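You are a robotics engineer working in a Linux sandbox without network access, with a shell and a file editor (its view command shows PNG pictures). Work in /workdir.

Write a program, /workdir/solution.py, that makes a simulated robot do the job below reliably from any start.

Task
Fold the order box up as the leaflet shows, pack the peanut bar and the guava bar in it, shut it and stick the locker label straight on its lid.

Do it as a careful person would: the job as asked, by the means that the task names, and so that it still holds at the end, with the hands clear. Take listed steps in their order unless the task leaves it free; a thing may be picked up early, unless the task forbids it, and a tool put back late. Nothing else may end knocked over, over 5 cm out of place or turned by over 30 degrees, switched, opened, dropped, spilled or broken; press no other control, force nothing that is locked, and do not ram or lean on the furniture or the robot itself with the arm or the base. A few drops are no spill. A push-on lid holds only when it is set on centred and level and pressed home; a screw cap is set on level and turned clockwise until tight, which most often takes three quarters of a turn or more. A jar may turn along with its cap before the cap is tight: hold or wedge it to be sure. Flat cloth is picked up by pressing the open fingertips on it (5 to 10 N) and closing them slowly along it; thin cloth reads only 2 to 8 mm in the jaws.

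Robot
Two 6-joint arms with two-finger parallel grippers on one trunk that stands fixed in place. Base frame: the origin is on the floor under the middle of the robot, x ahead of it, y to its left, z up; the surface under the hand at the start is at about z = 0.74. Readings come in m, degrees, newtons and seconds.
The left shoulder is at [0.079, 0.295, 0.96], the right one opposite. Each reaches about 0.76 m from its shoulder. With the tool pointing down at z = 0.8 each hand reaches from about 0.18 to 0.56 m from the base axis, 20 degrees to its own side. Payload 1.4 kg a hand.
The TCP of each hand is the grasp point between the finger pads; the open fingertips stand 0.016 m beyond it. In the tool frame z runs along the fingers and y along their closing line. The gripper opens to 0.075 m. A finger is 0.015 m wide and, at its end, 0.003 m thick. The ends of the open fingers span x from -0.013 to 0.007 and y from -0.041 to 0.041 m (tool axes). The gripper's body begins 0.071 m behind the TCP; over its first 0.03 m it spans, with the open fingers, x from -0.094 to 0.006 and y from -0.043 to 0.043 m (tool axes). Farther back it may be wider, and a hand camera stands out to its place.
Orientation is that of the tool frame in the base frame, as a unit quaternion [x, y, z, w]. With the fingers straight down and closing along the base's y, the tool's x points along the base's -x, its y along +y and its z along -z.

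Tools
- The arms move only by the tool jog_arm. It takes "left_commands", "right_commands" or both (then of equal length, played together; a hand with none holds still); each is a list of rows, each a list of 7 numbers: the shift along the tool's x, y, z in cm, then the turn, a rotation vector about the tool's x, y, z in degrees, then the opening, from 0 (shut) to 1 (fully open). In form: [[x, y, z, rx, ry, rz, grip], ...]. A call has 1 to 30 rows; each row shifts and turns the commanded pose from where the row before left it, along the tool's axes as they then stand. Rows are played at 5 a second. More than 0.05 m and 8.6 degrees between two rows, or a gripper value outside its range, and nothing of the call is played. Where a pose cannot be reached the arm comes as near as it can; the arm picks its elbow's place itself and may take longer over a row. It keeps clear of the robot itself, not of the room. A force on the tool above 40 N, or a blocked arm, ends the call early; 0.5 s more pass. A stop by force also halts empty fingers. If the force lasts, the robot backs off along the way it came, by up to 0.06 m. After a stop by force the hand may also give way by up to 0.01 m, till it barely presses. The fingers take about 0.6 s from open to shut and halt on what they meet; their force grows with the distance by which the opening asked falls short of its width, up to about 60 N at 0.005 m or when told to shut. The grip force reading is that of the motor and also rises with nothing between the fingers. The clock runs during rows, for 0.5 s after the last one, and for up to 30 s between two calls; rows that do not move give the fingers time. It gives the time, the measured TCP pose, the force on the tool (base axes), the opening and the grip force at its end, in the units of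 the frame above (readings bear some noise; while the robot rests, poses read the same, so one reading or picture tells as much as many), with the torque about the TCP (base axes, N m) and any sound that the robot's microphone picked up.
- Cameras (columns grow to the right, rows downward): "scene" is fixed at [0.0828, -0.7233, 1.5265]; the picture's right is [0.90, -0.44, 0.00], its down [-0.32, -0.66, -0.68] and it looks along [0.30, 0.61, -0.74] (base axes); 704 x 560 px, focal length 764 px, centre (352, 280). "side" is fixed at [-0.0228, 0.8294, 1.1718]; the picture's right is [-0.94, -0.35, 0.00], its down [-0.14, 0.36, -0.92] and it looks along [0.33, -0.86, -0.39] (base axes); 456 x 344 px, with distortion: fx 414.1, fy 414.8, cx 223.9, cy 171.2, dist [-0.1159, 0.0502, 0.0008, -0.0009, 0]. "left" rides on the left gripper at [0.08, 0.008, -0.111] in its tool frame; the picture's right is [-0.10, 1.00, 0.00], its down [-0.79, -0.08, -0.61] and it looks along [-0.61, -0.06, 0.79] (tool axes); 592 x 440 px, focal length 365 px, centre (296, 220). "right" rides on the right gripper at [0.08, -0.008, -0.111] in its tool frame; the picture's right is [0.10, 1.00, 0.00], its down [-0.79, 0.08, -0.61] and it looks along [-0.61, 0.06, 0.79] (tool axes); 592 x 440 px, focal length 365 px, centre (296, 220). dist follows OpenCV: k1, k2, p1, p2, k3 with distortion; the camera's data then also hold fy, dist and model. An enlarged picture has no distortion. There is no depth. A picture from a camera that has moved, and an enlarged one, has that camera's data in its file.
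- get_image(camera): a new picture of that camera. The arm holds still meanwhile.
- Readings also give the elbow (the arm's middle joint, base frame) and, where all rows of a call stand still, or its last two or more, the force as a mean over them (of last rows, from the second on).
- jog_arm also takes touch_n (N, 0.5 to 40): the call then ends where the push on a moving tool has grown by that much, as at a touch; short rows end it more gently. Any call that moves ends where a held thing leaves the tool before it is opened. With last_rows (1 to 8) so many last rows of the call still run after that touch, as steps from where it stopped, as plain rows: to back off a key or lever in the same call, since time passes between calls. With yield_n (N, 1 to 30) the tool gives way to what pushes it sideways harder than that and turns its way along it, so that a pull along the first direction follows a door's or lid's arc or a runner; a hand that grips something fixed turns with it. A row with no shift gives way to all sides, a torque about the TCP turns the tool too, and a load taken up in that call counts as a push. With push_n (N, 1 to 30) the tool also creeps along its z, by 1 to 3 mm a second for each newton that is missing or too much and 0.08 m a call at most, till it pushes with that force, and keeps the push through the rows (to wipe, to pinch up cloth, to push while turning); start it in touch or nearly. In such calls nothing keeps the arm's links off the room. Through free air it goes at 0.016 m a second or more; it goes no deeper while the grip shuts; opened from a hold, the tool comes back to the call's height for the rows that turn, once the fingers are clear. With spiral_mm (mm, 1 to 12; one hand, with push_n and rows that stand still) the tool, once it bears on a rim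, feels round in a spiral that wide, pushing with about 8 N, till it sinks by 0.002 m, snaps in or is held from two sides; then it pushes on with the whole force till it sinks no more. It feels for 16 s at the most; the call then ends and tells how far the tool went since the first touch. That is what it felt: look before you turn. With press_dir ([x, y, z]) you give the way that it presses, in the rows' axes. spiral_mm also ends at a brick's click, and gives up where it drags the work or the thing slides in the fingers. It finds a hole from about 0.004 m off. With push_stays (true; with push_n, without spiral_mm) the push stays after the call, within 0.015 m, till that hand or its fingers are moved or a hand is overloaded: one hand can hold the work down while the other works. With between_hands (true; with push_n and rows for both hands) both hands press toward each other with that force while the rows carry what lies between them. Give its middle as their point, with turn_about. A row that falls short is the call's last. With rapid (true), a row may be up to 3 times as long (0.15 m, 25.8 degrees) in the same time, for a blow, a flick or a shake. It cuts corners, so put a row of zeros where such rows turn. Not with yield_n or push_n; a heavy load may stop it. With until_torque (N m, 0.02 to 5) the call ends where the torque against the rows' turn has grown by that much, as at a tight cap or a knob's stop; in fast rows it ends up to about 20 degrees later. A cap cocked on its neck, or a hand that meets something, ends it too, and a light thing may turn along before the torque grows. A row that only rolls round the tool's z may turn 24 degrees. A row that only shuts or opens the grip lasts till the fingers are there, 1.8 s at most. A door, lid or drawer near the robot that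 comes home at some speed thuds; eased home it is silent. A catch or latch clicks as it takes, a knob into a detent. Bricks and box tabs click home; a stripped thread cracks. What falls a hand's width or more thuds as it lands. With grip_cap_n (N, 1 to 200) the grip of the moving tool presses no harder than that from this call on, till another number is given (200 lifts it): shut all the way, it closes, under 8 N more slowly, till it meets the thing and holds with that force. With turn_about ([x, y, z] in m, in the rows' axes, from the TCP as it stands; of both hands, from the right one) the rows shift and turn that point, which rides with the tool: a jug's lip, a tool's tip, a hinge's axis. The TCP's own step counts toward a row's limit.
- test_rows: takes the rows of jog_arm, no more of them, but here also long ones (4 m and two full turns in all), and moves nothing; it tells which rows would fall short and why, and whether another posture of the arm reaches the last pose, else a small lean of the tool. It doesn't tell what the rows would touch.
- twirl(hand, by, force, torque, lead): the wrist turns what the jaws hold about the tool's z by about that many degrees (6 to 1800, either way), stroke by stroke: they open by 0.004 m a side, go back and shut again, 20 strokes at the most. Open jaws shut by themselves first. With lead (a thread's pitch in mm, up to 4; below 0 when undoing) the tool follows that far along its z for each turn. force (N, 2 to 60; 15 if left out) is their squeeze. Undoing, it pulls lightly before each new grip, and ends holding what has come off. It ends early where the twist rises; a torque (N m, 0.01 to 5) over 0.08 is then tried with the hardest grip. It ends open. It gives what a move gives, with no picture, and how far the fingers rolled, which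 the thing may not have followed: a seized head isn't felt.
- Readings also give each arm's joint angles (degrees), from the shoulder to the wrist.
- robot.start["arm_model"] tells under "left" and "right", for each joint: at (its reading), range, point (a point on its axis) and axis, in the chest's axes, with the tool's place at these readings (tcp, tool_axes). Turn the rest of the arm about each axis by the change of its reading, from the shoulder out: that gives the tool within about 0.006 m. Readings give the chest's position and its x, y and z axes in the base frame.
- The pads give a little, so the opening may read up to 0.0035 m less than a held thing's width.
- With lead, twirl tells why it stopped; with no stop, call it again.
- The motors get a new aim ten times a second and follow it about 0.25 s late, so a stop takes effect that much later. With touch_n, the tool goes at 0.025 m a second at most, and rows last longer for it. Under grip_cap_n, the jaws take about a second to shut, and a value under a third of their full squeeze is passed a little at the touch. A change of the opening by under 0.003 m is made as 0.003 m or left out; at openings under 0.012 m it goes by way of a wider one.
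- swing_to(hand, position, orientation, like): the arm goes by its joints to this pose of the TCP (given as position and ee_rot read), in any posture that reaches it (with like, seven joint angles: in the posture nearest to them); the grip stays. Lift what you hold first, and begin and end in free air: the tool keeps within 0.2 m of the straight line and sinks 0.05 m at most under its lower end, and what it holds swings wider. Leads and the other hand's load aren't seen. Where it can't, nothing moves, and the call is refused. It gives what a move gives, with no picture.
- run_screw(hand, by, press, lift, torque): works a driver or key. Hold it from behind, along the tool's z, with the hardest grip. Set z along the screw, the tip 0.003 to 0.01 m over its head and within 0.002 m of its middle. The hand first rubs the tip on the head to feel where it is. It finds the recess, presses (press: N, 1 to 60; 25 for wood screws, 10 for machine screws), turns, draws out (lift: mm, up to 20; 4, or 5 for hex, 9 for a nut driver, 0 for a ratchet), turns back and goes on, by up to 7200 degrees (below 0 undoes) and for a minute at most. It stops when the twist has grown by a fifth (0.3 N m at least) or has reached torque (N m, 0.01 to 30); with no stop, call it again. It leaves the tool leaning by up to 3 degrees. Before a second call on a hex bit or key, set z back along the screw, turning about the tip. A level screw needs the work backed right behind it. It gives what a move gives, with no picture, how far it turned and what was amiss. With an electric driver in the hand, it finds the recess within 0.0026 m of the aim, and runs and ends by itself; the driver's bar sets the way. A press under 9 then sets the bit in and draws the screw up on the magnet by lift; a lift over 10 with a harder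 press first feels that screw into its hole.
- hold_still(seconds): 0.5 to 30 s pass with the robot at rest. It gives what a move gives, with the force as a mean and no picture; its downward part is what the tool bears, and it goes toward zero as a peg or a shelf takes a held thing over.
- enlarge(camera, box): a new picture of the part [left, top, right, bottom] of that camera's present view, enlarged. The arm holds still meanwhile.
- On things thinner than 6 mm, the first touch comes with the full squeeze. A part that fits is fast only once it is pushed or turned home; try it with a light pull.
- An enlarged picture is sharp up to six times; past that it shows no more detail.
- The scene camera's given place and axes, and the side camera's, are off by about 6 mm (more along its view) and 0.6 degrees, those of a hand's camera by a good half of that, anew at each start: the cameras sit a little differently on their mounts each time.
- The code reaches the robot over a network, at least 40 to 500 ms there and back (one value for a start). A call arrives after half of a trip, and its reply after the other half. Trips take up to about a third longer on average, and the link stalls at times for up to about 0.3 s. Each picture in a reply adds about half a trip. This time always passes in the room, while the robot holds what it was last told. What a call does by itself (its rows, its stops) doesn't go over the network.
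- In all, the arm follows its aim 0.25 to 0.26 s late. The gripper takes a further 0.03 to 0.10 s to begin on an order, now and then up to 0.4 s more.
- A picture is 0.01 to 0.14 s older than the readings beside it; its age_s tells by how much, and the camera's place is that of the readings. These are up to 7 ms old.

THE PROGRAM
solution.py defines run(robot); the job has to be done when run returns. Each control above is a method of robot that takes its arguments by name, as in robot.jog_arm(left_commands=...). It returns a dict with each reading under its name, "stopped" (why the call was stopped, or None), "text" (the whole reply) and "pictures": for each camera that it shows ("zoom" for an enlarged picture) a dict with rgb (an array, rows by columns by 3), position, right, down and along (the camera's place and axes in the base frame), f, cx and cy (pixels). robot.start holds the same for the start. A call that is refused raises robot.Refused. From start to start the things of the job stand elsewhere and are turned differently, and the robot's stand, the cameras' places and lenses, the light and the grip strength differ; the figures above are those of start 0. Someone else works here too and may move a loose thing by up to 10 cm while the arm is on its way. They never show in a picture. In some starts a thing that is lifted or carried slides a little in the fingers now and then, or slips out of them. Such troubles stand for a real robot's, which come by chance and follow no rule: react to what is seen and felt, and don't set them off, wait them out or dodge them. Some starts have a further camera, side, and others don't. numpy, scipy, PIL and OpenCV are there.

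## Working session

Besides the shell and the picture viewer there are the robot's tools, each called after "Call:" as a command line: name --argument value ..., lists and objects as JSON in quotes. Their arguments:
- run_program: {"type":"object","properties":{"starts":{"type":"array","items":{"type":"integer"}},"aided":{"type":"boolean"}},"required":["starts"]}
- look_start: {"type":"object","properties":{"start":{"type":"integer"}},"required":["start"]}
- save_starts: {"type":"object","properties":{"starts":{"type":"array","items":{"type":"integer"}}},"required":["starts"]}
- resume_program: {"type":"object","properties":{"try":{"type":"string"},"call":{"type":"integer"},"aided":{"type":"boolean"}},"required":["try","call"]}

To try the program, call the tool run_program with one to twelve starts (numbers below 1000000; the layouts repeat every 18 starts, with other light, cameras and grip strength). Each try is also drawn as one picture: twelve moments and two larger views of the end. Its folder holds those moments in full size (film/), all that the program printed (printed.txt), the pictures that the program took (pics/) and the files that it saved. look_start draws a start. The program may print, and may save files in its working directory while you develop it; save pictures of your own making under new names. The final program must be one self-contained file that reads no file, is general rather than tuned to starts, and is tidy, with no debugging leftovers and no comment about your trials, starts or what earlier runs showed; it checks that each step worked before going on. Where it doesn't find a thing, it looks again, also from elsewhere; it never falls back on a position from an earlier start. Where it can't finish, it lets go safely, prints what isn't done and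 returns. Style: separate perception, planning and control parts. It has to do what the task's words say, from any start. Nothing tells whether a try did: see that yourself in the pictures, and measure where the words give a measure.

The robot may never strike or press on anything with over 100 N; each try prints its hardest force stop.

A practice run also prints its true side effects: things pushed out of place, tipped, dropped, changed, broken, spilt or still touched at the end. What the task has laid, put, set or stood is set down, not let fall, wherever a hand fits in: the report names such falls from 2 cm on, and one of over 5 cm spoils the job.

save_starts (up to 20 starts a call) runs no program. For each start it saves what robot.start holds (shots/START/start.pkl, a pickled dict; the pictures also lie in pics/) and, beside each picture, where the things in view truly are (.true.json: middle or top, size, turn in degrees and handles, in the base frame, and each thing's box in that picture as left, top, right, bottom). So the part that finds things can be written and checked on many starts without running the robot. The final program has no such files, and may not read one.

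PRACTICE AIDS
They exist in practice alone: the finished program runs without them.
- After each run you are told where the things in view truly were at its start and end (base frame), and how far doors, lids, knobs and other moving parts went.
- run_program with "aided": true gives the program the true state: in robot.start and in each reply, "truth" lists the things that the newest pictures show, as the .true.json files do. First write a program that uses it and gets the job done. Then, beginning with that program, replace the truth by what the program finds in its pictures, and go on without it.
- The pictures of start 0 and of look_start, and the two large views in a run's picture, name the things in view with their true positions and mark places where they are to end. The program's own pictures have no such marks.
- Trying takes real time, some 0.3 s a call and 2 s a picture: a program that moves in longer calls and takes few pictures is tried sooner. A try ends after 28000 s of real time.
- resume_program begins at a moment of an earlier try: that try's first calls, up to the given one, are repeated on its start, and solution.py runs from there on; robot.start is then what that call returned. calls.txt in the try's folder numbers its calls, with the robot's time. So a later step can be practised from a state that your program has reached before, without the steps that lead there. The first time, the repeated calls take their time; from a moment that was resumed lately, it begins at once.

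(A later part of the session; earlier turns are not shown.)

Call:
run_program --starts '[6]' --aided true

```text
start 6: the program ran to its end; ended at 7 s after 12 calls; force stops 0; side effects: none; picture: runs/002_start6/film.png
truly, at the start (base frame, m): order box middle [0.383, 0.064, 0.741], turned -81.0 degrees; peanut bar middle [0.291, 0.34, 0.748], turned -121.0 degrees; order box inside top [0.386, 0.065, 0.743], turned -81.0 degrees; guava bar middle [0.489, 0.389, 0.748], turned 20.0 degrees; locker label middle [0.399, -0.27, 0.815], turned -128.0 degrees; label feeder middle [0.446, -0.307, 0.777], turned -128.0 degrees; order box left inner wall middle [0.355, 0.249, 0.741], turned to 0.0 degrees (shut 90.0, open 0.0); order box left wall top middle [0.359, 0.217, 0.741], turned to 0.0 degrees (shut 90.0, open 0.0); order box left outer wall middle [0.364, 0.185, 0.741], turned to -0.0 degrees (shut 90.0, open 0.0); order box left front ear middle [0.282, 0.165, 0.741], turned to -0.0 degrees (shut 90.0, open 0.0); order box left back ear middle [0.449, 0.19, 0.741], turned to 0.0 degrees (shut 90.0, open 0.0); order box front wall middle [0.298, 0.051, 0.741], turned to 0.0 degrees (shut 90.0, open 0.0); order box back wall middle [0.467, 0.077, 0.741], turned to -0.0 degrees (shut 90.0, open 0.0); order box left lid wing middle [0.535, 0.192, 0.741], turned to 0.0 degrees (shut 90.0, open 0.0); order box lid middle [0.55, 0.089, 0.741], turned to -0.0 degrees (shut 90.0, open 0.0); order box right inner wall middle [0.411, -0.121, 0.741], turned to 0.0 degrees (shut 90.0, open 0.0)
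truly, at the end (base frame, m): order box middle [0.383, 0.064, 0.741], turned -81.0 degrees; peanut bar middle [0.291, 0.34, 0.748], turned -121.0 degrees; order box inside top [0.386, 0.065, 0.743], turned -81.0 degrees; guava bar middle [0.489, 0.389, 0.748], turned 20.0 degrees; locker label middle [0.399, -0.27, 0.815], turned -128.0 degrees; order box left inner wall middle [0.355, 0.249, 0.741], turned to 0.0 degrees (shut 90.0, open 0.0); order box left wall top middle [0.359, 0.217, 0.741], turned to 0.0 degrees (shut 90.0, open 0.0); label feeder middle [0.446, -0.307, 0.777], turned -128.0 degrees; order box left outer wall middle [0.364, 0.185, 0.741], turned to -0.0 degrees (shut 90.0, open 0.0); order box left front ear middle [0.282, 0.165, 0.741], turned to -0.0 degrees (shut 90.0, open 0.0); order box left back ear middle [0.449, 0.19, 0.741], turned to 0.0 degrees (shut 90.0, open 0.0); red sweet jar middle [0.268, -0.93, 0.771], turned -5.0 degrees; order box left lid wing middle [0.535, 0.192, 0.741], turned to 0.0 degrees (shut 90.0, open 0.0)
truly, parts that move: order box left inner wall turns from 90 (shut) to 0 (open) degrees: 0 at the start, 0 to 0 on the way, 0 at the end; order box left wall top turns from 90 (shut) to 0 (open) degrees: 0 at the start, 0 to 0 on the way, 0 at the end; order box left outer wall turns from 90 (shut) to 0 (open) degrees: -0 at the start, -0 to -0 on the way, -0 at the end; order box left front ear turns from 90 (shut) to 0 (open) degrees: -0 at the start, -0 to -0 on the way, -0 at the end; order box left back ear turns from 90 (shut) to 0 (open) degrees: 0 at the start, 0 to 0 on the way, 0 at the end; order box front wall turns from 90 (shut) to 0 (open) degrees: 0 at the start, 0 to 0 on the way, 0 at the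 end; order box back wall turns from 90 (shut) to 0 (open) degrees: -0 at the start, -0 to -0 on the way, -0 at the end; order box left lid wing turns from 90 (shut) to 0 (open) degrees: 0 at the start, 0 to 0 on the way, 0 at the end
: [0.019, 0.999, -0.033, 0.033], 'right_force': [-11.1, 8.8, -6.1], 'right_mean force': [-10.13, 8.57, -5.89], 'right_moment': [-0.26, -0.28, -0.08], 'right_opening': 0.075, 'right_finger_force': 0.0, 'right_joint angles': [-40.4, 46.9, 0.0, 43.8, 84.0, 90.4, -38.4], 'right_elbow': [0.222, -0.4381, 1.14], 'chest position': [-0.0001, -0.0001, 0.9599], 'chest axes': [[1.0, 0.0, 0.0], [0.0, 1.0, 0.0], [0.0, 0.0, 1.0]], 'truth': [{'name': 'order box', 'centre': [0.383, 0.064, 0.741], 'size': [0.186, 0.113, 0.003], 'yaw': -81.0, 'tilt': 0, 'foot_top_z': [0.74, 0.743]}, {'name': 'peanut bar', 'centre': [0.291, 0.34, 0.748], 'size': [0.052, 0.085, 0.017], 'yaw': -121.0, 'tilt': 0, 'foot_top_z': [0.74, 0.757]}, {'name': 'order box inside', 'top': [0.386, 0.065, 0.743], 'size': [0.142, 0.086], 'yaw': -81.0}, {'name': 'guava bar', 'centre': [0.489, 0.389, 0.748], 'size': [0.052, 0.085, 0.017], 'yaw': 20.0, 'tilt': 0, 'foot_top_z': [0.74, 0.757]}, {'name': 'locker label', 'centre': [0.399, -0.27, 0.815], 'size': [0.076, 0.046, 0.0], 'yaw': -128.0, 'tilt': 0, 'foot_top_z': [0.815, 0.816]}, {'name': 'order box left inner wall', 'centre': [0.355, 0.249, 0.741], 'handles': [[0.351, 0.269, 0.741]], 'moves': 'turns', 'axis': [0.99, 0.15, 0.0], 'pivot': [0.359, 0.22, 0.741], 'now': 0.0, 'shut_open': [90.0, 0.0]}, {'name': 'order box left wall top', 'centre': [0.359, 0.217, 0.741], 'moves': 'turns', 'axis': [0.99, 0.15, 0.0], 'pivot': [0.36, 0.214, 0.741], 'now': 0.0, 'shut_open': [90.0, 0.0]}, {'name': 'label feeder', 'centre': [0.446, -0.307, 0.777], 'size':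 [0.12, 0.118, 0.075], 'yaw': -128.0, 'tilt': 0, 'foot_top_z': [0.74, 0.815]}, {'name': 'order box left outer wall', 'centre': [0.364, 0.185, 0.741], 'moves': 'turns', 'axis': [0.99, 0.15, 0.0], 'pivot': [0.369, 0.156, 0.741], 'now': -0.0, 'shut_open': [90.0, 0.0]}, {'name': 'order box left front ear', 'centre': [0.282, 0.165, 0.741], 'handles': [[0.283, 0.185, 0.741]], 'moves': 'turns', 'axis': [0.99, 0.15, 0.0], 'pivot': [0.284, 0.14, 0.741], 'now': -0.0, 'shut_open': [90.0, 0.0]}, {'name': 'order box left back ear', 'centre': [0.449, 0.19, 0.741], 'handles': [[0.442, 0.209, 0.741]], 'moves': 'turns', 'axis': [0.99, 0.15, 0.0], 'pivot': [0.454, 0.166, 0.741], 'now': 0.0, 'shut_open': [90.0, 0.0]}, {'name': 'order box left lid wing', 'centre': [0.535, 0.192, 0.741], 'handles': [[0.544, 0.213, 0.741]], 'moves': 'turns', 'axis': [0.99, 0.15, 0.0], 'pivot': [0.536, 0.17, 0.741], 'now': 0.0, 'shut_open': [90.0, 0.0]}]} []
```

```bash
cd /workdir && ls -R runs | head -60; cat runs/002_start6/calls.txt; grep -v '^[-0-9"{}\[]\|^\]' runs/002_start6/printed.txt | head; python3 - <<'EOF'
import re
for l in open('/workdir/runs/002_start6/printed.txt'):
    if len(l)>100:
        i=l.find("'truth'")
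        print(l[:i][:2500]); print()
EOF
```

```text
runs:
002_start6

runs/002_start6:
calls.txt
film
film.png
pics
printed.txt
solution.py

runs/002_start6/film:
00_0s.png
01_0s.png
02_0s.png
03_5s.png
04_5s.png
05_5s.png
06_5s.png
07_5s.png
08_5s.png
09_7s.png
10_7s.png
11_7s.png

runs/002_start6/pics:
000_left.json
000_left.png
000_right.json
000_right.png
000_scene.json
000_scene.png
000_side.json
000_side.png
001_zoom.json
001_zoom.png
002_zoom.json
002_zoom.png
003_zoom.json
003_zoom.png
004_zoom.json
004_zoom.png
005_zoom.json
005_zoom.png
006_left.json
006_left.png
008_zoom.json
008_zoom.png
009_zoom.json
009_zoom.png
010_zoom.json
010_zoom.png
1 0.2 s enlarge
2 0.6 s enlarge
3 1.0 s enlarge
4 1.4 s enlarge
5 1.8 s enlarge
6 2.2 s get_image
7 4.2 s jog_arm
8 4.5 s enlarge
9 4.9 s enlarge
10 5.3 s enlarge
11 5.8 s test_rows
12 7.0 s hold_still
{'stopped': None, 'text': '4.67 times; it has an f, cx and cy of its own', '4.67 times; it has an f, cx and cy of its own': '', 

{'stopped': None, 'text': 'taken', 'taken': '', 

{'stopped': None, 'text': "t: 4.2\nleft_position: [0.3144, 0.4364, 0.9855]\nleft_ee_rot: [-0.014, 1.0, 0.009, 0.003]\nleft_force: [-6.7, -1.6, -3.0]\nleft_moment: [0.06, -0.09, 0.09]\nleft_opening: 0.075\nleft_finger_force: 0.0\nleft_joint angles: [-24.4, 11.7, 0.0, 90.4, 77.2, 90.8, -22.8]\nleft_elbow: [0.127, 0.3301, 1.2192]\nright_position: [0.381, -0.6111, 0.955]\nright_ee_rot: [0.02, 0.999, -0.032, 0.034]\nright_force: [-9.8, 8.8, -4.9]\nright_moment: [-0.26, -0.26, -0.09]\nright_opening: 0.075\nright_finger_force: 0.0\nright_joint angles: [-40.4, 46.9, 0.0, 43.8, 84.0, 90.4, -38.1]\nright_elbow: [0.222, -0.4381, 1.14]\nright hand out of reach, approached as far as the arm can: row 5 (row 5: joint 4 at its end (1 is at the shoulder); short by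 0.041 m and 0.0 degrees)\nleft joints allow a turn about the tool's z of: [90.0, -150.0]\nright joints allow a turn about the tool's z of: [0.0, -80.0]\nchest position: [-0.0001, -0.0001, 0.9599]\nchest axes: [[1.0, 0.0, 0.0], [0.0, 1.0, -0.0001], [0.0, 0.0001, 1.0]]", 't': 4.2, 'left_position': [0.3144, 0.4364, 0.9855], 'left_ee_rot': [-0.014, 1.0, 0.009, 0.003], 'left_force': [-6.7, -1.6, -3.0], 'left_moment': [0.06, -0.09, 0.09], 'left_opening': 0.075, 'left_finger_force': 0.0, 'left_joint angles': [-24.4, 11.7, 0.0, 90.4, 77.2, 90.8, -22.8], 'left_elbow': [0.127, 0.3301, 1.2192], 'right_position': [0.381, -0.6111, 0.955], 'right_ee_rot': [0.02, 0.999, -0.032, 0.034], 'right_force': [-9.8, 8.8, -4.9], 'right_moment': [-0.26, -0.26, -0.09], 'right_opening': 0.075, 'right_finger_force': 0.0, 'right_joint angles': [-40.4, 46.9, 0.0, 43.8, 84.0, 90.4, -38.1], 'right_elbow': [0.222, -0.4381, 1.14], 'right hand out of reach, approached as far as the arm can': 'row 5 (row 5: joint 4 at its end (1 is at the shoulder); short by 0.041 m and 0.0 degrees)', "left joints allow a turn about the tool's z of": [90.0, -150.0], "right joints allow a turn about the tool's z of": [0.0, -80.0], 'chest position': [-0.0001, -0.0001, 0.9599], 'chest axes': [[1.0, 0.0, 0.0], [0.0, 1.0, -0.0001], [0.0, 0.0001, 1.0]], 

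{'stopped': None, 'text': 'left hand would fall short: row 2 (row 2: joint 4 at its end (1 is at the shoulder); short by 0.517 m and 0.0 degrees; no clear posture reaches the last pose from here)', 'left hand would fall short': 'row 2 (row 2: joint 4 at its end (1 is at the shoulder); short by 0.517 m and 0.0 degrees; no clear posture reaches the last pose from here)', 

{'stopped': None, 'text': 't: 7.0\nleft_position: [0.3136, 0.4379, 0.9862]\nleft_ee_rot: [-0.002, 1.0, 0.009, 0.003]\nleft_force: [-5.8, -3.5, -3.8]\nleft_mean force: [-6.36, -2.9, -3.99]\nleft_moment: [0.09, -0.06, 0.07]\nleft_opening: 0.075\nleft_finger_force: 0.0\nleft_joint angles: [-24.5, 11.7, 0.0, 90.3, 77.4, 90.8, -24.3]\nleft_elbow: [0.127, 0.3301, 1.2192]\nright_position: [0.381, -0.6113, 0.9551]\nright_ee_rot: [0.019, 0.999, -0.033, 0.033]\nright_force: [-11.1, 8.8, -6.1]\nright_mean force: [-10.13, 8.57, -5.89]\nright_moment: [-0.26, -0.28, -0.08]\nright_opening: 0.075\nright_finger_force: 0.0\nright_joint angles: [-40.4, 46.9, 0.0, 43.8, 84.0, 90.4, -38.4]\nright_elbow: [0.222, -0.4381, 1.14]\nchest position: [-0.0001, -0.0001, 0.9599]\nchest axes: [[1.0, 0.0, 0.0], [0.0, 1.0, 0.0], [0.0, 0.0, 1.0]]', 't': 7.0, 'left_position': [0.3136, 0.4379, 0.9862], 'left_ee_rot': [-0.002, 1.0, 0.009, 0.003], 'left_force': [-5.8, -3.5, -3.8], 'left_mean force': [-6.36, -2.9, -3.99], 'left_moment': [0.09, -0.06, 0.07], 'left_opening': 0.075, 'left_finger_force': 0.0, 'left_joint angles': [-24.5, 11.7, 0.0, 90.3, 77.4, 90.8, -24.3], 'left_elbow': [0.127, 0.3301, 1.2192], 'right_position': [0.381, -0.6113, 0.9551], 'right_ee_rot': [0.019, 0.999, -0.033, 0.033], 'right_force': [-11.1, 8.8, -6.1], 'right_mean force': [-10.13, 8.57, -5.89], 'right_moment': [-0.26, -0.28, -0.08], 'right_opening': 0.075, 'right_finger_force':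 0.0, 'right_joint angles': [-40.4, 46.9, 0.0, 43.8, 84.0, 90.4, -38.4], 'right_elbow': [0.222, -0.4381, 1.14], 'chest position': [-0.0001, -0.0001, 0.9599], 'chest axes': [[1.0, 0.0, 0.0], [0.0, 1.0, 0.0], [0.0, 0.0, 1.0]], 
```

View /workdir/runs/002_start6/pics/002_zoom.png

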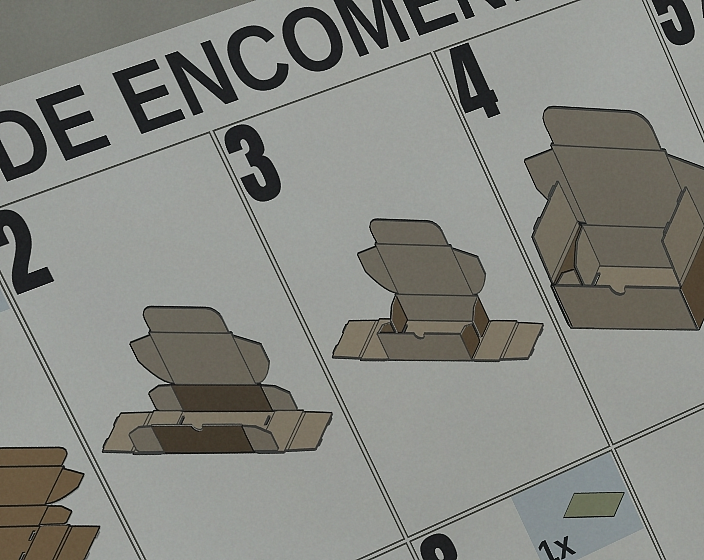

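View /workdir/runs/002_start6/pics/003_zoom.png

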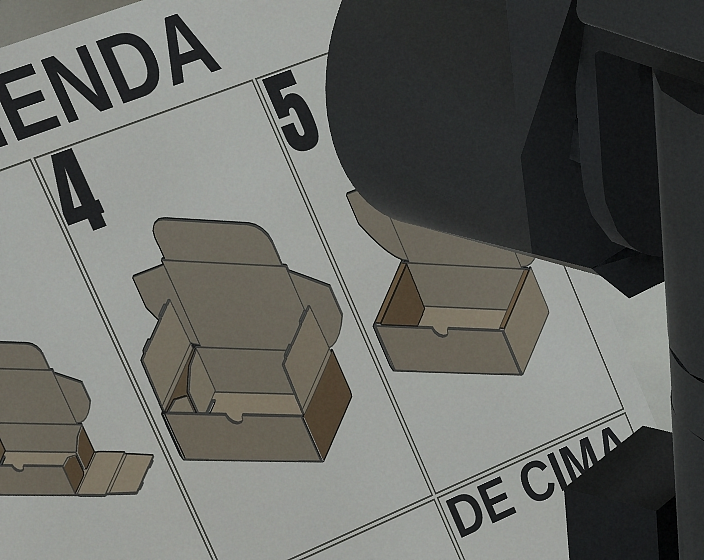

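View /workdir/runs/002_start6/pics/004_zoom.png

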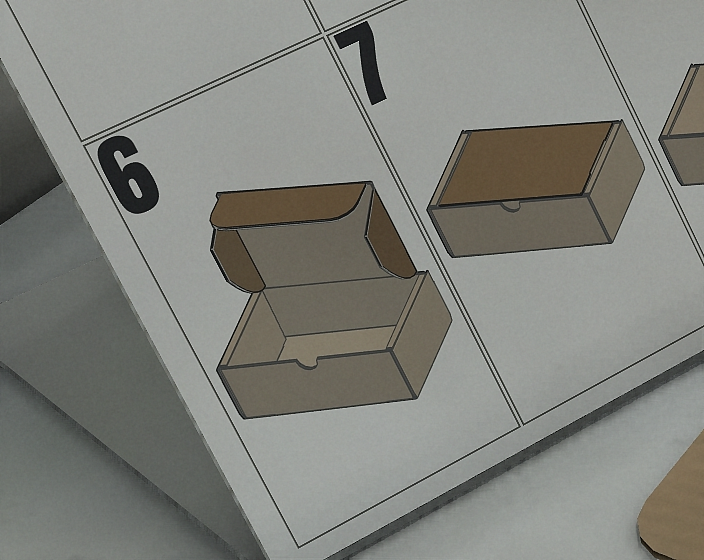

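View /workdir/runs/002_start6/pics/005_zoom.png

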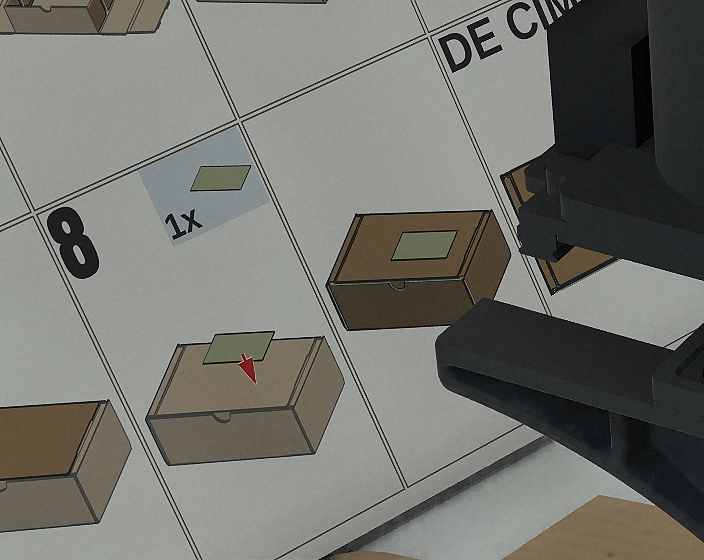

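View /workdir/runs/002_start6/pics/008_zoom.png

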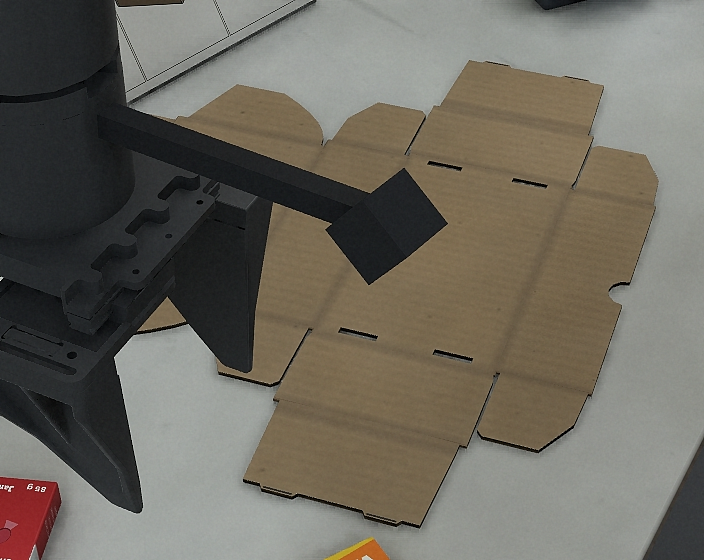

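```bash
cd /workdir && cat > tmp/geo.py <<'EOF'
import json,glob,pickle,numpy as np,collections
acc=collections.defaultdict(lambda: collections.defaultdict(list))
for i in range(18):
    T={}
    for f in glob.glob(f'shots/{i}/pics/*.true.json'):
        for t in json.load(open(f))['things']: T[t['name']]=t
    b=T['order box']; c=np.array(b['centre']); a=np.radians(b['yaw']+90)
    if 'order box left inner wall' in T and 'order box right inner wall' in T:
        d=np.array(T['order box left inner wall']['handles'][0])-T['order box right inner wall']['handles'][0]
        a=np.arctan2(d[1],d[0])-np.pi/2
    R=np.array([[np.cos(a),-np.sin(a),0],[np.sin(a),np.cos(a),0],[0,0,1]])
    for n,t in T.items():
        if 'moves' in t:
            acc[n]['centre'].append((t['centre']-c)@R); acc[n]['pivot'].append((t['pivot']-c)@R); acc[n]['axis'].append(np.array(t['axis'])@R/1000)
            if 'handles' in t: acc[n]['h'].append((t['handles'][0]-c)@R)
            acc[n]['so'].append(np.array(t['shut_open']+[t['now']])/1000)
    d=pickle.load(open(f'shots/{i}/start.pkl','rb'))
    print(i,round(np.degrees(a),1),c,d['left_position'],d['right_position'],d['pictures']['left']['f'],d['pictures']['scene']['f'],'dist' in d['pictures']['scene'],'dist' in d['pictures']['left'],'dist' in d['pictures']['right'], d['pictures']['side']['position'])
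np.set_printoptions(precision=1,suppress=True)
for n,v in acc.items():
    print(n,{k:np.mean(x,0)*1000 for k,x in v.items()},len(v['centre']))
EOF
python3 tmp/geo.py
```

```text
0 18.8 [0.346 0.008 0.741] [0.3245, 0.2237, 0.9842] [0.3082, -0.1237, 0.9525] 365.0 763.6 False False False [-0.0228  0.8294  1.1718]
1 -10.3 [0.265 0.152 0.741] [0.2179, 0.3302, 0.991] [0.2672, 0.0316, 0.9531] 365.0 769.3 False False False [ 0.2245 -1.1312  1.3391]
2 140.0 [ 0.505 -0.015  0.741] [0.3496, 0.1848, 0.9535] [0.3197, -0.0904, 0.9534] 365.0 582.4 False False False [ 0.2063 -0.8151  1.1213]
3 -17.8 [0.367 0.088 0.741] [0.3053, 0.2508, 1.0253] [0.2708, -0.0234, 0.9536] 365.0 593.3 False False False [ 0.2068 -0.7994  1.0628]
4 -6.2 [0.365 0.065 0.741] [0.3017, 0.2563, 0.9892] [0.2647, -0.0635, 0.9516] 365.0 572.0 False False False [ 0.3144 -1.1635  1.0957]
5 0.4 [0.343 0.112 0.741] [0.3088, 0.2507, 0.9967] [0.2699, -0.0252, 0.9537] 365.0 696.9 False False False [ 0.1343 -0.7661  1.0709]
6 8.7 [0.383 0.064 0.741] [0.3163, 0.2378, 0.9854] [0.3754, -0.4429, 0.9524] 365.0 731.4 False False False [0.4225 1.2725 1.2747]
7 -15.0 [ 0.375 -0.113  0.741] [0.2648, 0.0562, 1.005] [0.3261, -0.2231, 0.9522] 365.0 769.3 False False False [-0.0253 -0.7623  1.09  ]
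8 -7.2 [0.255 0.04  0.741] [0.3367, 0.2062, 0.9512] [0.2683, -0.055, 0.9526] 365.0 769.3 False False False [0.4419 0.8354 1.1965]
9 10.4 [0.279 0.074 0.741] [0.3019, 0.2569, 1.0114] [0.2632, -0.0657, 1.0105] 365.0 706.9 False False False [ 0.6913 -0.7952  1.1   ]
10 4.8 [0.33  0.119 0.741] [0.2791, 0.282, 1.0288] [0.2706, -0.0245, 0.9535] 365.0 769.3 False False False [-0.0705  1.6781  1.3938]
11 -34.0 [0.448 0.087 0.741] [0.2424, 0.5972, 0.9522] [0.2691, -0.0425, 0.9528] 365.0 524.7 False False False [ 0.0073 -0.69    1.1594]
12 11.4 [0.401 0.138 0.741] [0.3079, 0.3249, 0.9526] [0.2678, 0.0132, 0.954] 365.0 769.3 False False False [ 0.1667 -0.7268  1.154 ]
13 -23.0 [ 0.394 -0.121  0.741] [0.2708, 0.0368, 0.9549] [0.317, -0.2339, 0.9524] 365.0 568.9 False False False [0.1036 0.735  1.0677]
14 -31.1 [0.407 0.168 0.741] [0.2811, 0.2777, 0.9517] [0.2686, -0.053, 0.9528] 365.0 590.7 False False False [-0.0214  0.7788  1.2301]
15 -7.2 [0.449 0.084 0.741] [0.3019, 0.2535, 0.9841] [0.2676, -0.0315, 0.9542] 365.0 769.3 False False False [0.468  0.9412 1.129 ]
16 26.0 [0.251 0.02  0.741] [0.3163, 0.239, 1.0153] [0.2662, -0.0381, 0.9772] 365.0 708.5 False False False [ 0.2219 -1.1518  1.3889]
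17 -3.5 [0.329 0.022 0.741] [0.2991, 0.2588, 0.9776] [0.2697, -0.0436, 0.953] 365.0 769.3 False False False [0.0979 0.935  1.2081]
order box right front ear {'centre': array([ -84.1, -114.9,    0.1]), 'pivot': array([-86.1, -90. ,   0.1]), 'axis': array([-1.,  0.,  0.]), 'h': array([ -80. , -134.4,    0.1]), 'so': array([90.,  0.,  0.])} 16
order box right outer wall {'centre': array([   0.2, -122.4,    0.1]), 'pivot': array([  0.1, -93.2,   0. ]), 'axis': array([-1.,  0.,  0.]), 'so': array([90.,  0.,  0.])} 16
order box right wall top {'centre': array([   0.2, -154.9,    0.1]), 'pivot': array([   0.1, -151.3,    0.1]), 'axis': array([-1.,  0.,  0.]), 'so': array([90.,  0.,  0.])} 16
order box front wall {'centre': array([-85.3,  -0. ,   0.1]), 'pivot': array([-56.5,  -0.1,   0.1]), 'axis': array([0., 1., 0.]), 'so': array([90.,  0.,  0.])} 16
order box right inner wall {'centre': array([   0.1, -186.7,    0.1]), 'pivot': array([   0.1, -158.1,    0.1]), 'axis': array([-1.,  0.,  0.]), 'h': array([   0.2, -207.4,    0.1]), 'so': array([90.,  0.,  0.])} 17
order box left inner wall {'centre': array([  0.2, 186.6,   0.1]), 'pivot': array([  0.2, 158.1,   0.1]), 'axis': array([ 1., -0.,  0.]), 'h': array([  0.1, 207.5,   0. ]), 'so': array([90.,  0.,  0.])} 14
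order box left wall top {'centre': array([ -0. , 154.9,   0.1]), 'pivot': array([ -0.1, 151.4,   0.1]), 'axis': array([ 1., -0.,  0.]), 'so': array([90.,  0.,  0.])} 16
order box left outer wall {'centre': array([ -0.1, 122.3,   0.1]), 'pivot': array([-0. , 93.3,  0.1]), 'axis': array([ 1., -0.,  0.]), 'so': array([90.,  0.,  0.])} 16
order box left back ear {'centre': array([ 84.1, 114.9,   0. ]), 'pivot': array([86.2, 90. ,  0. ]), 'axis': array([ 1., -0.,  0.]), 'h': array([ 80.2, 134.4,   0. ]), 'so': array([90.,  0.,  0.])} 9
order box right back ear {'centre': array([  84.2, -114.8,    0. ]), 'pivot': array([ 86.4, -89.8,   0. ]), 'axis': array([-1.,  0.,  0.]), 'h': array([  80.4, -134.2,    0. ]), 'so': array([90.,  0.,  0.])} 17
order box back wall {'centre': array([85.6,  0.2,  0. ]), 'pivot': array([56.3,  0.2,  0. ]), 'axis': array([-0., -1.,  0.]), 'so': array([90.,  0.,  0.])} 13
order box left front ear {'centre': array([-84.2, 114.9,   0.1]), 'pivot': array([-86.1,  90. ,   0.1]), 'axis': array([ 1., -0.,  0.]), 'h': array([-80.3, 134.5,   0.1]), 'so': array([90.,  0.,  0.])} 14
order box right lid wing {'centre': array([ 170.5, -102.8,    0. ]), 'pivot': array([167.9, -81.5,   0. ]), 'axis': array([-1.,  0.,  0.]), 'h': array([ 182.1, -122.6,    0. ]), 'so': array([90.,  0.,  0.])} 7
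order box tuck flap {'centre': array([249.8,  -0.6,   0. ]), 'pivot': array([223.6,  -0.4,   0. ]), 'axis': array([-0., -1.,  0.]), 'h': array([266.8,  -0.6,   0. ]), 'so': array([90.,  0.,  0.])} 1
order box lid {'centre': array([169.1,  -0.1,   0. ]), 'pivot': array([114.2,  -0.1,   0. ]), 'axis': array([-0., -1.,  0.]), 'so': array([90.,  0.,  0.])} 3
order box left lid wing {'centre': array([170. , 103.4,   0. ]), 'pivot': array([167.6,  82.1,   0. ]), 'axis': array([1., 0., 0.]), 'h': array([181.7, 123.1,   0. ]), 'so': array([90.,  0.,  0.])} 5
```

View /workdir/tmp/m2.png

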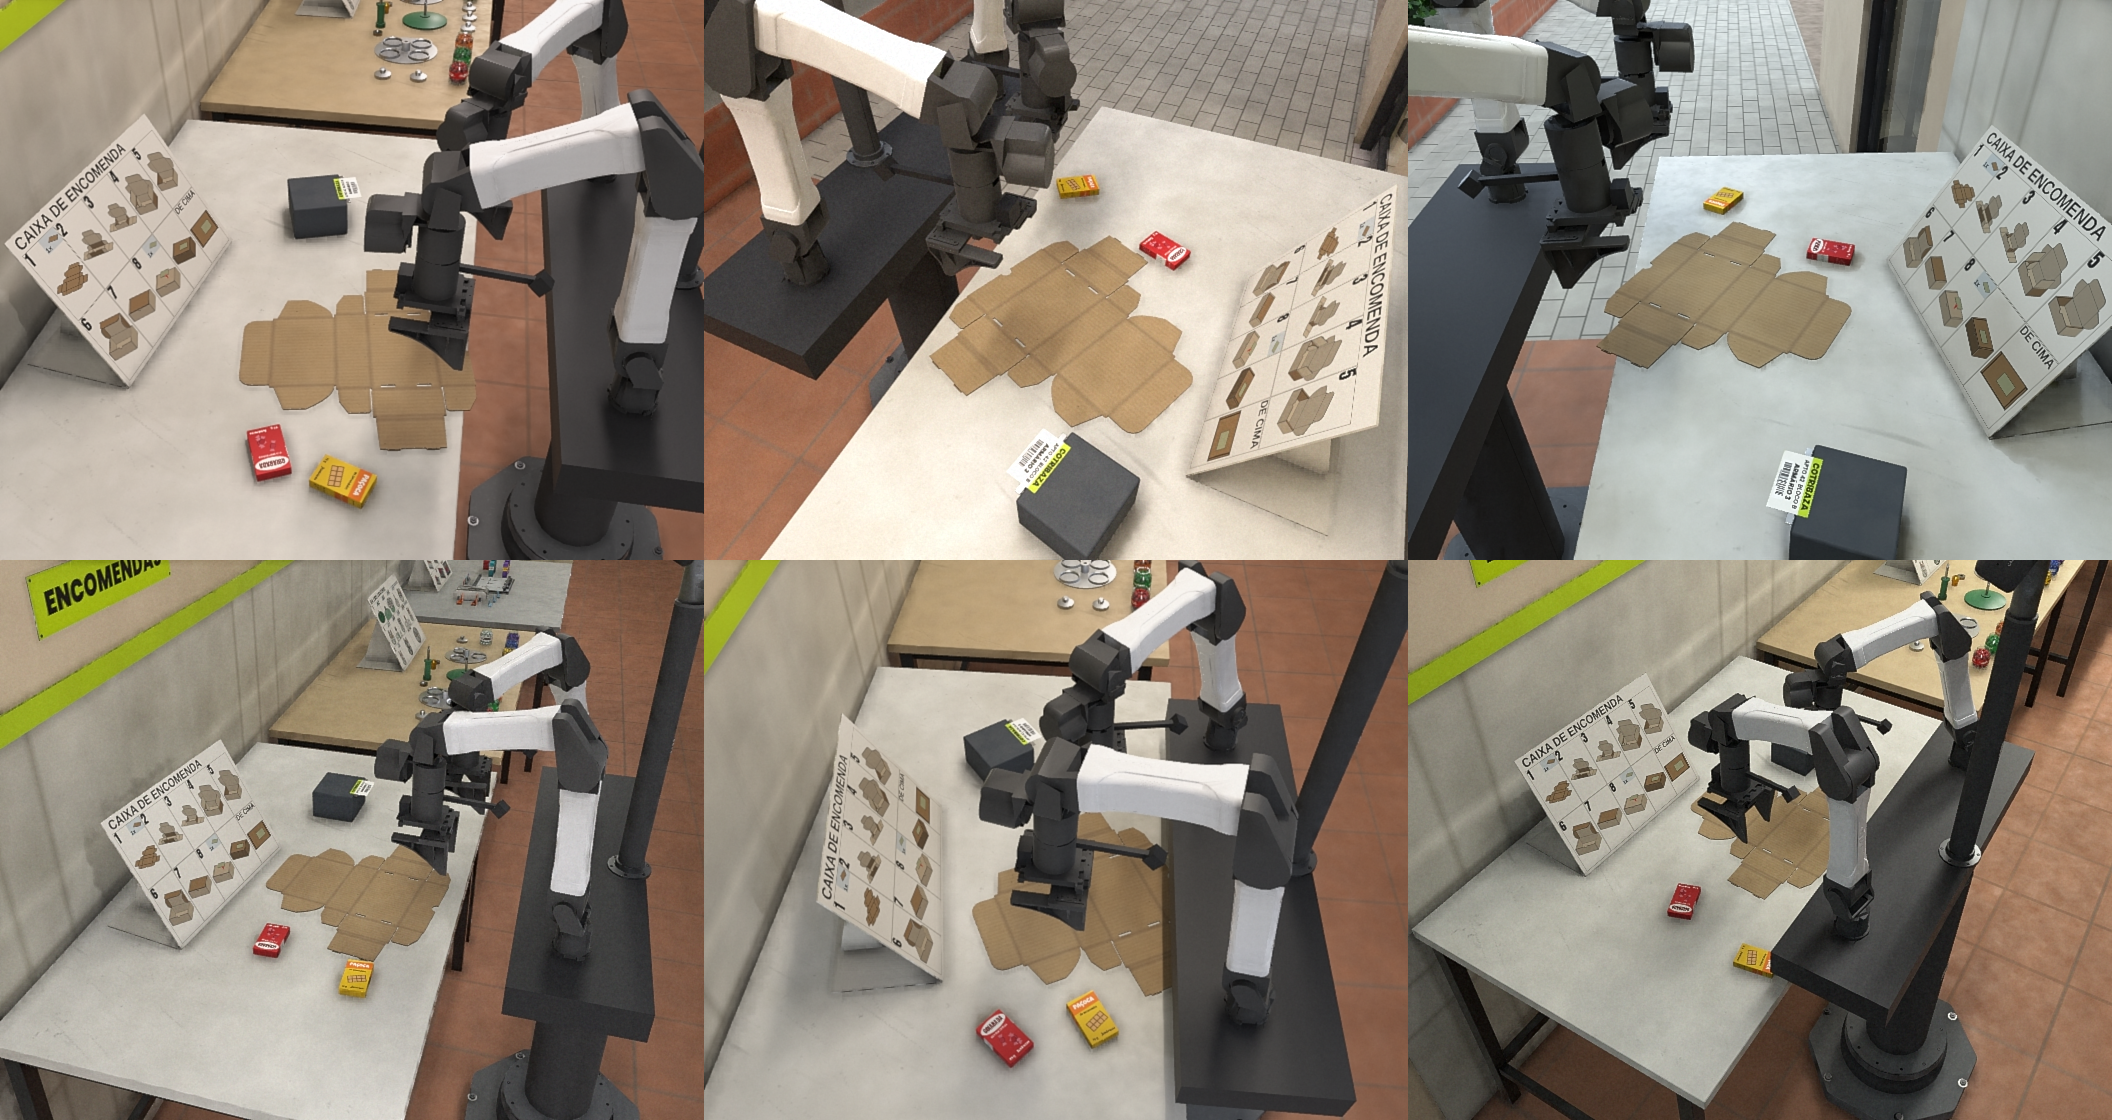

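View /workdir/runs/002_start6/film.png

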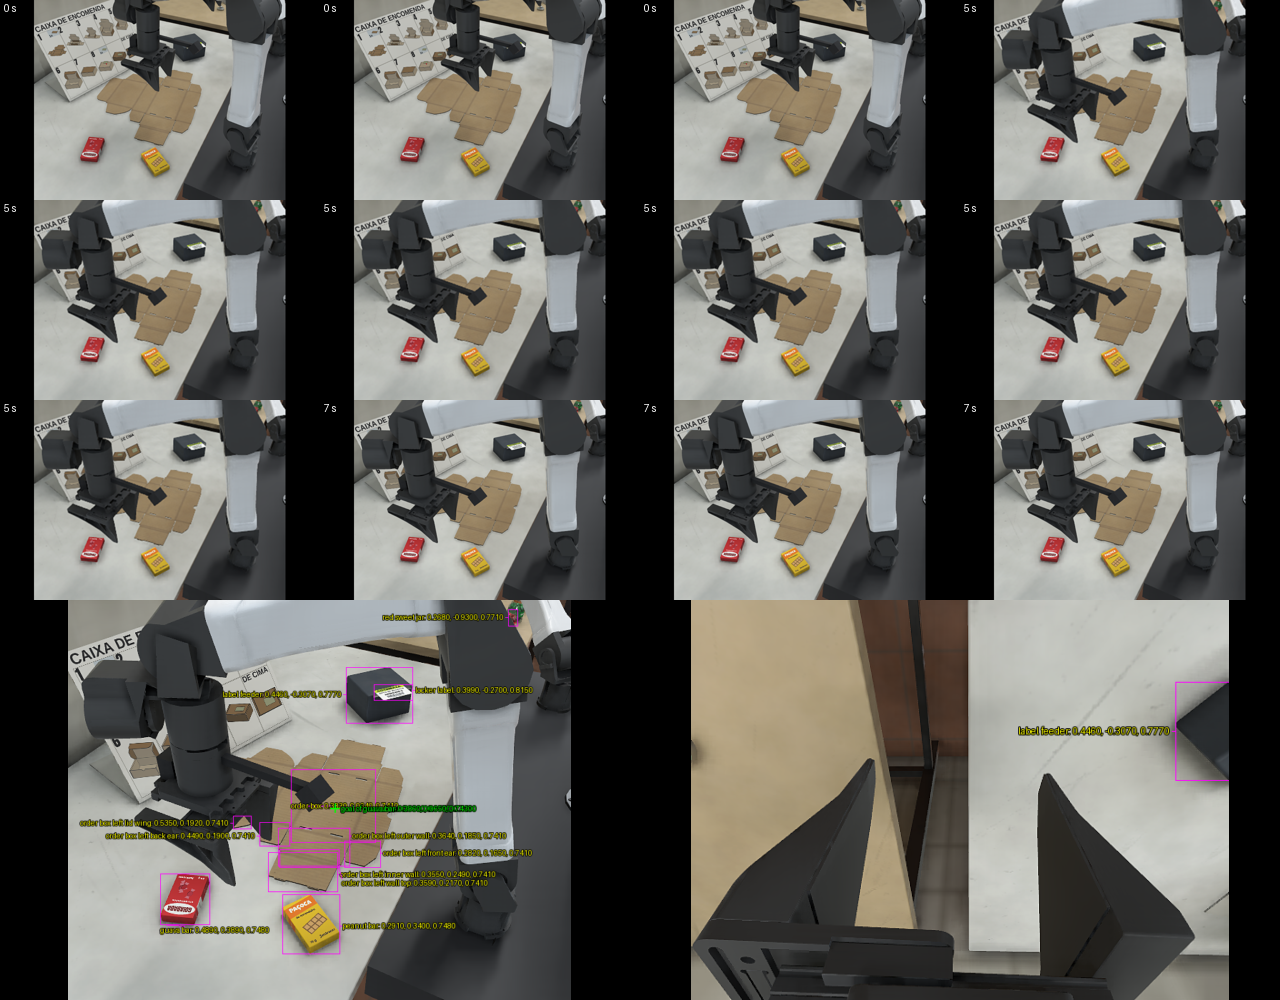

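```bash
cd /workdir && cat > tmp/kin0.py <<'EOF'
import pickle,numpy as np
from scipy.spatial.transform import Rotation as Ro
np.set_printoptions(precision=4,suppress=True,linewidth=200)
for side in ('left','right'):
  out=[]
  for i in range(18):
    m=pickle.load(open(f'shots/{i}/start.pkl','rb'))['arm_model'][side]
    P=np.array(m['point']+[m['tcp']]);A=np.array(m['axis']+m['tool_axes'])
    tgt=[0,0,0,90,0,90,0]
    for j in range(7):
        if j==2: continue
        R=Ro.from_rotvec(A[j]/np.linalg.norm(A[j])*np.radians(tgt[j]-m['at'][j])).as_matrix()
        P[j+1:]=(P[j+1:]-P[j])@R.T+P[j]; A[j+1:]=A[j+1:]@R.T
    out.append(np.vstack([P,A]))
  print(side); print(np.hstack([np.mean(out,0),np.std(out,0)]))
EOF
python3 tmp/kin0.py
```

```text
left
[[ 0.06    0.3    -0.0409  0.      0.      0.    ]
 [ 0.08    0.3    -0.      0.      0.      0.    ]
 [ 0.08    0.3    -0.      0.      0.      0.    ]
 [ 0.08    0.3     0.264   0.      0.      0.    ]
 [ 0.325   0.3     0.324   0.      0.      0.    ]
 [ 0.399   0.3     0.3635  0.      0.      0.0001]
 [ 0.4343  0.3     0.324   0.      0.      0.    ]
 [ 0.5653  0.3     0.28    0.      0.      0.0001]
 [ 0.      0.     -1.      0.      0.      0.    ]
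 [-0.      1.      0.      0.0001  0.      0.    ]
 [ 0.      0.      0.      0.      0.      0.    ]
 [-0.      1.     -0.      0.0001  0.      0.    ]
 [-0.      1.     -0.      0.0001  0.      0.    ]
 [ 0.      0.      1.      0.0001  0.      0.    ]
 [-1.     -0.     -0.      0.      0.0001  0.0001]
 [ 0.     -0.     -1.      0.0001  0.0001  0.    ]
 [-0.      1.      0.      0.0001  0.      0.0001]
 [ 1.      0.      0.      0.      0.0001  0.0001]]
right
[[ 0.06   -0.3    -0.0409  0.      0.      0.    ]
 [ 0.08   -0.3    -0.      0.      0.      0.    ]
 [ 0.08   -0.3    -0.      0.      0.      0.    ]
 [ 0.08   -0.3     0.264   0.      0.      0.    ]
 [ 0.325  -0.3     0.324   0.      0.      0.    ]
 [ 0.399  -0.3     0.3635  0.      0.      0.0001]
 [ 0.4343 -0.3     0.324   0.      0.      0.    ]
 [ 0.5653 -0.3     0.28    0.0001  0.0001  0.0001]
 [ 0.      0.      1.      0.      0.      0.    ]
 [-0.      1.      0.      0.0001  0.      0.    ]
 [ 0.      0.      0.      0.      0.      0.    ]
 [-0.      1.     -0.      0.0001  0.      0.    ]
 [-0.      1.      0.      0.0001  0.      0.    ]
 [ 0.      0.     -1.      0.0001  0.      0.    ]
 [ 1.      0.      0.      0.      0.0001  0.0001]
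 [ 0.      0.     -1.      0.0001  0.0001  0.    ]
 [-0.      1.      0.      0.0001  0.      0.0001]
 [ 1.      0.      0.      0.      0.0001  0.0001]]
```

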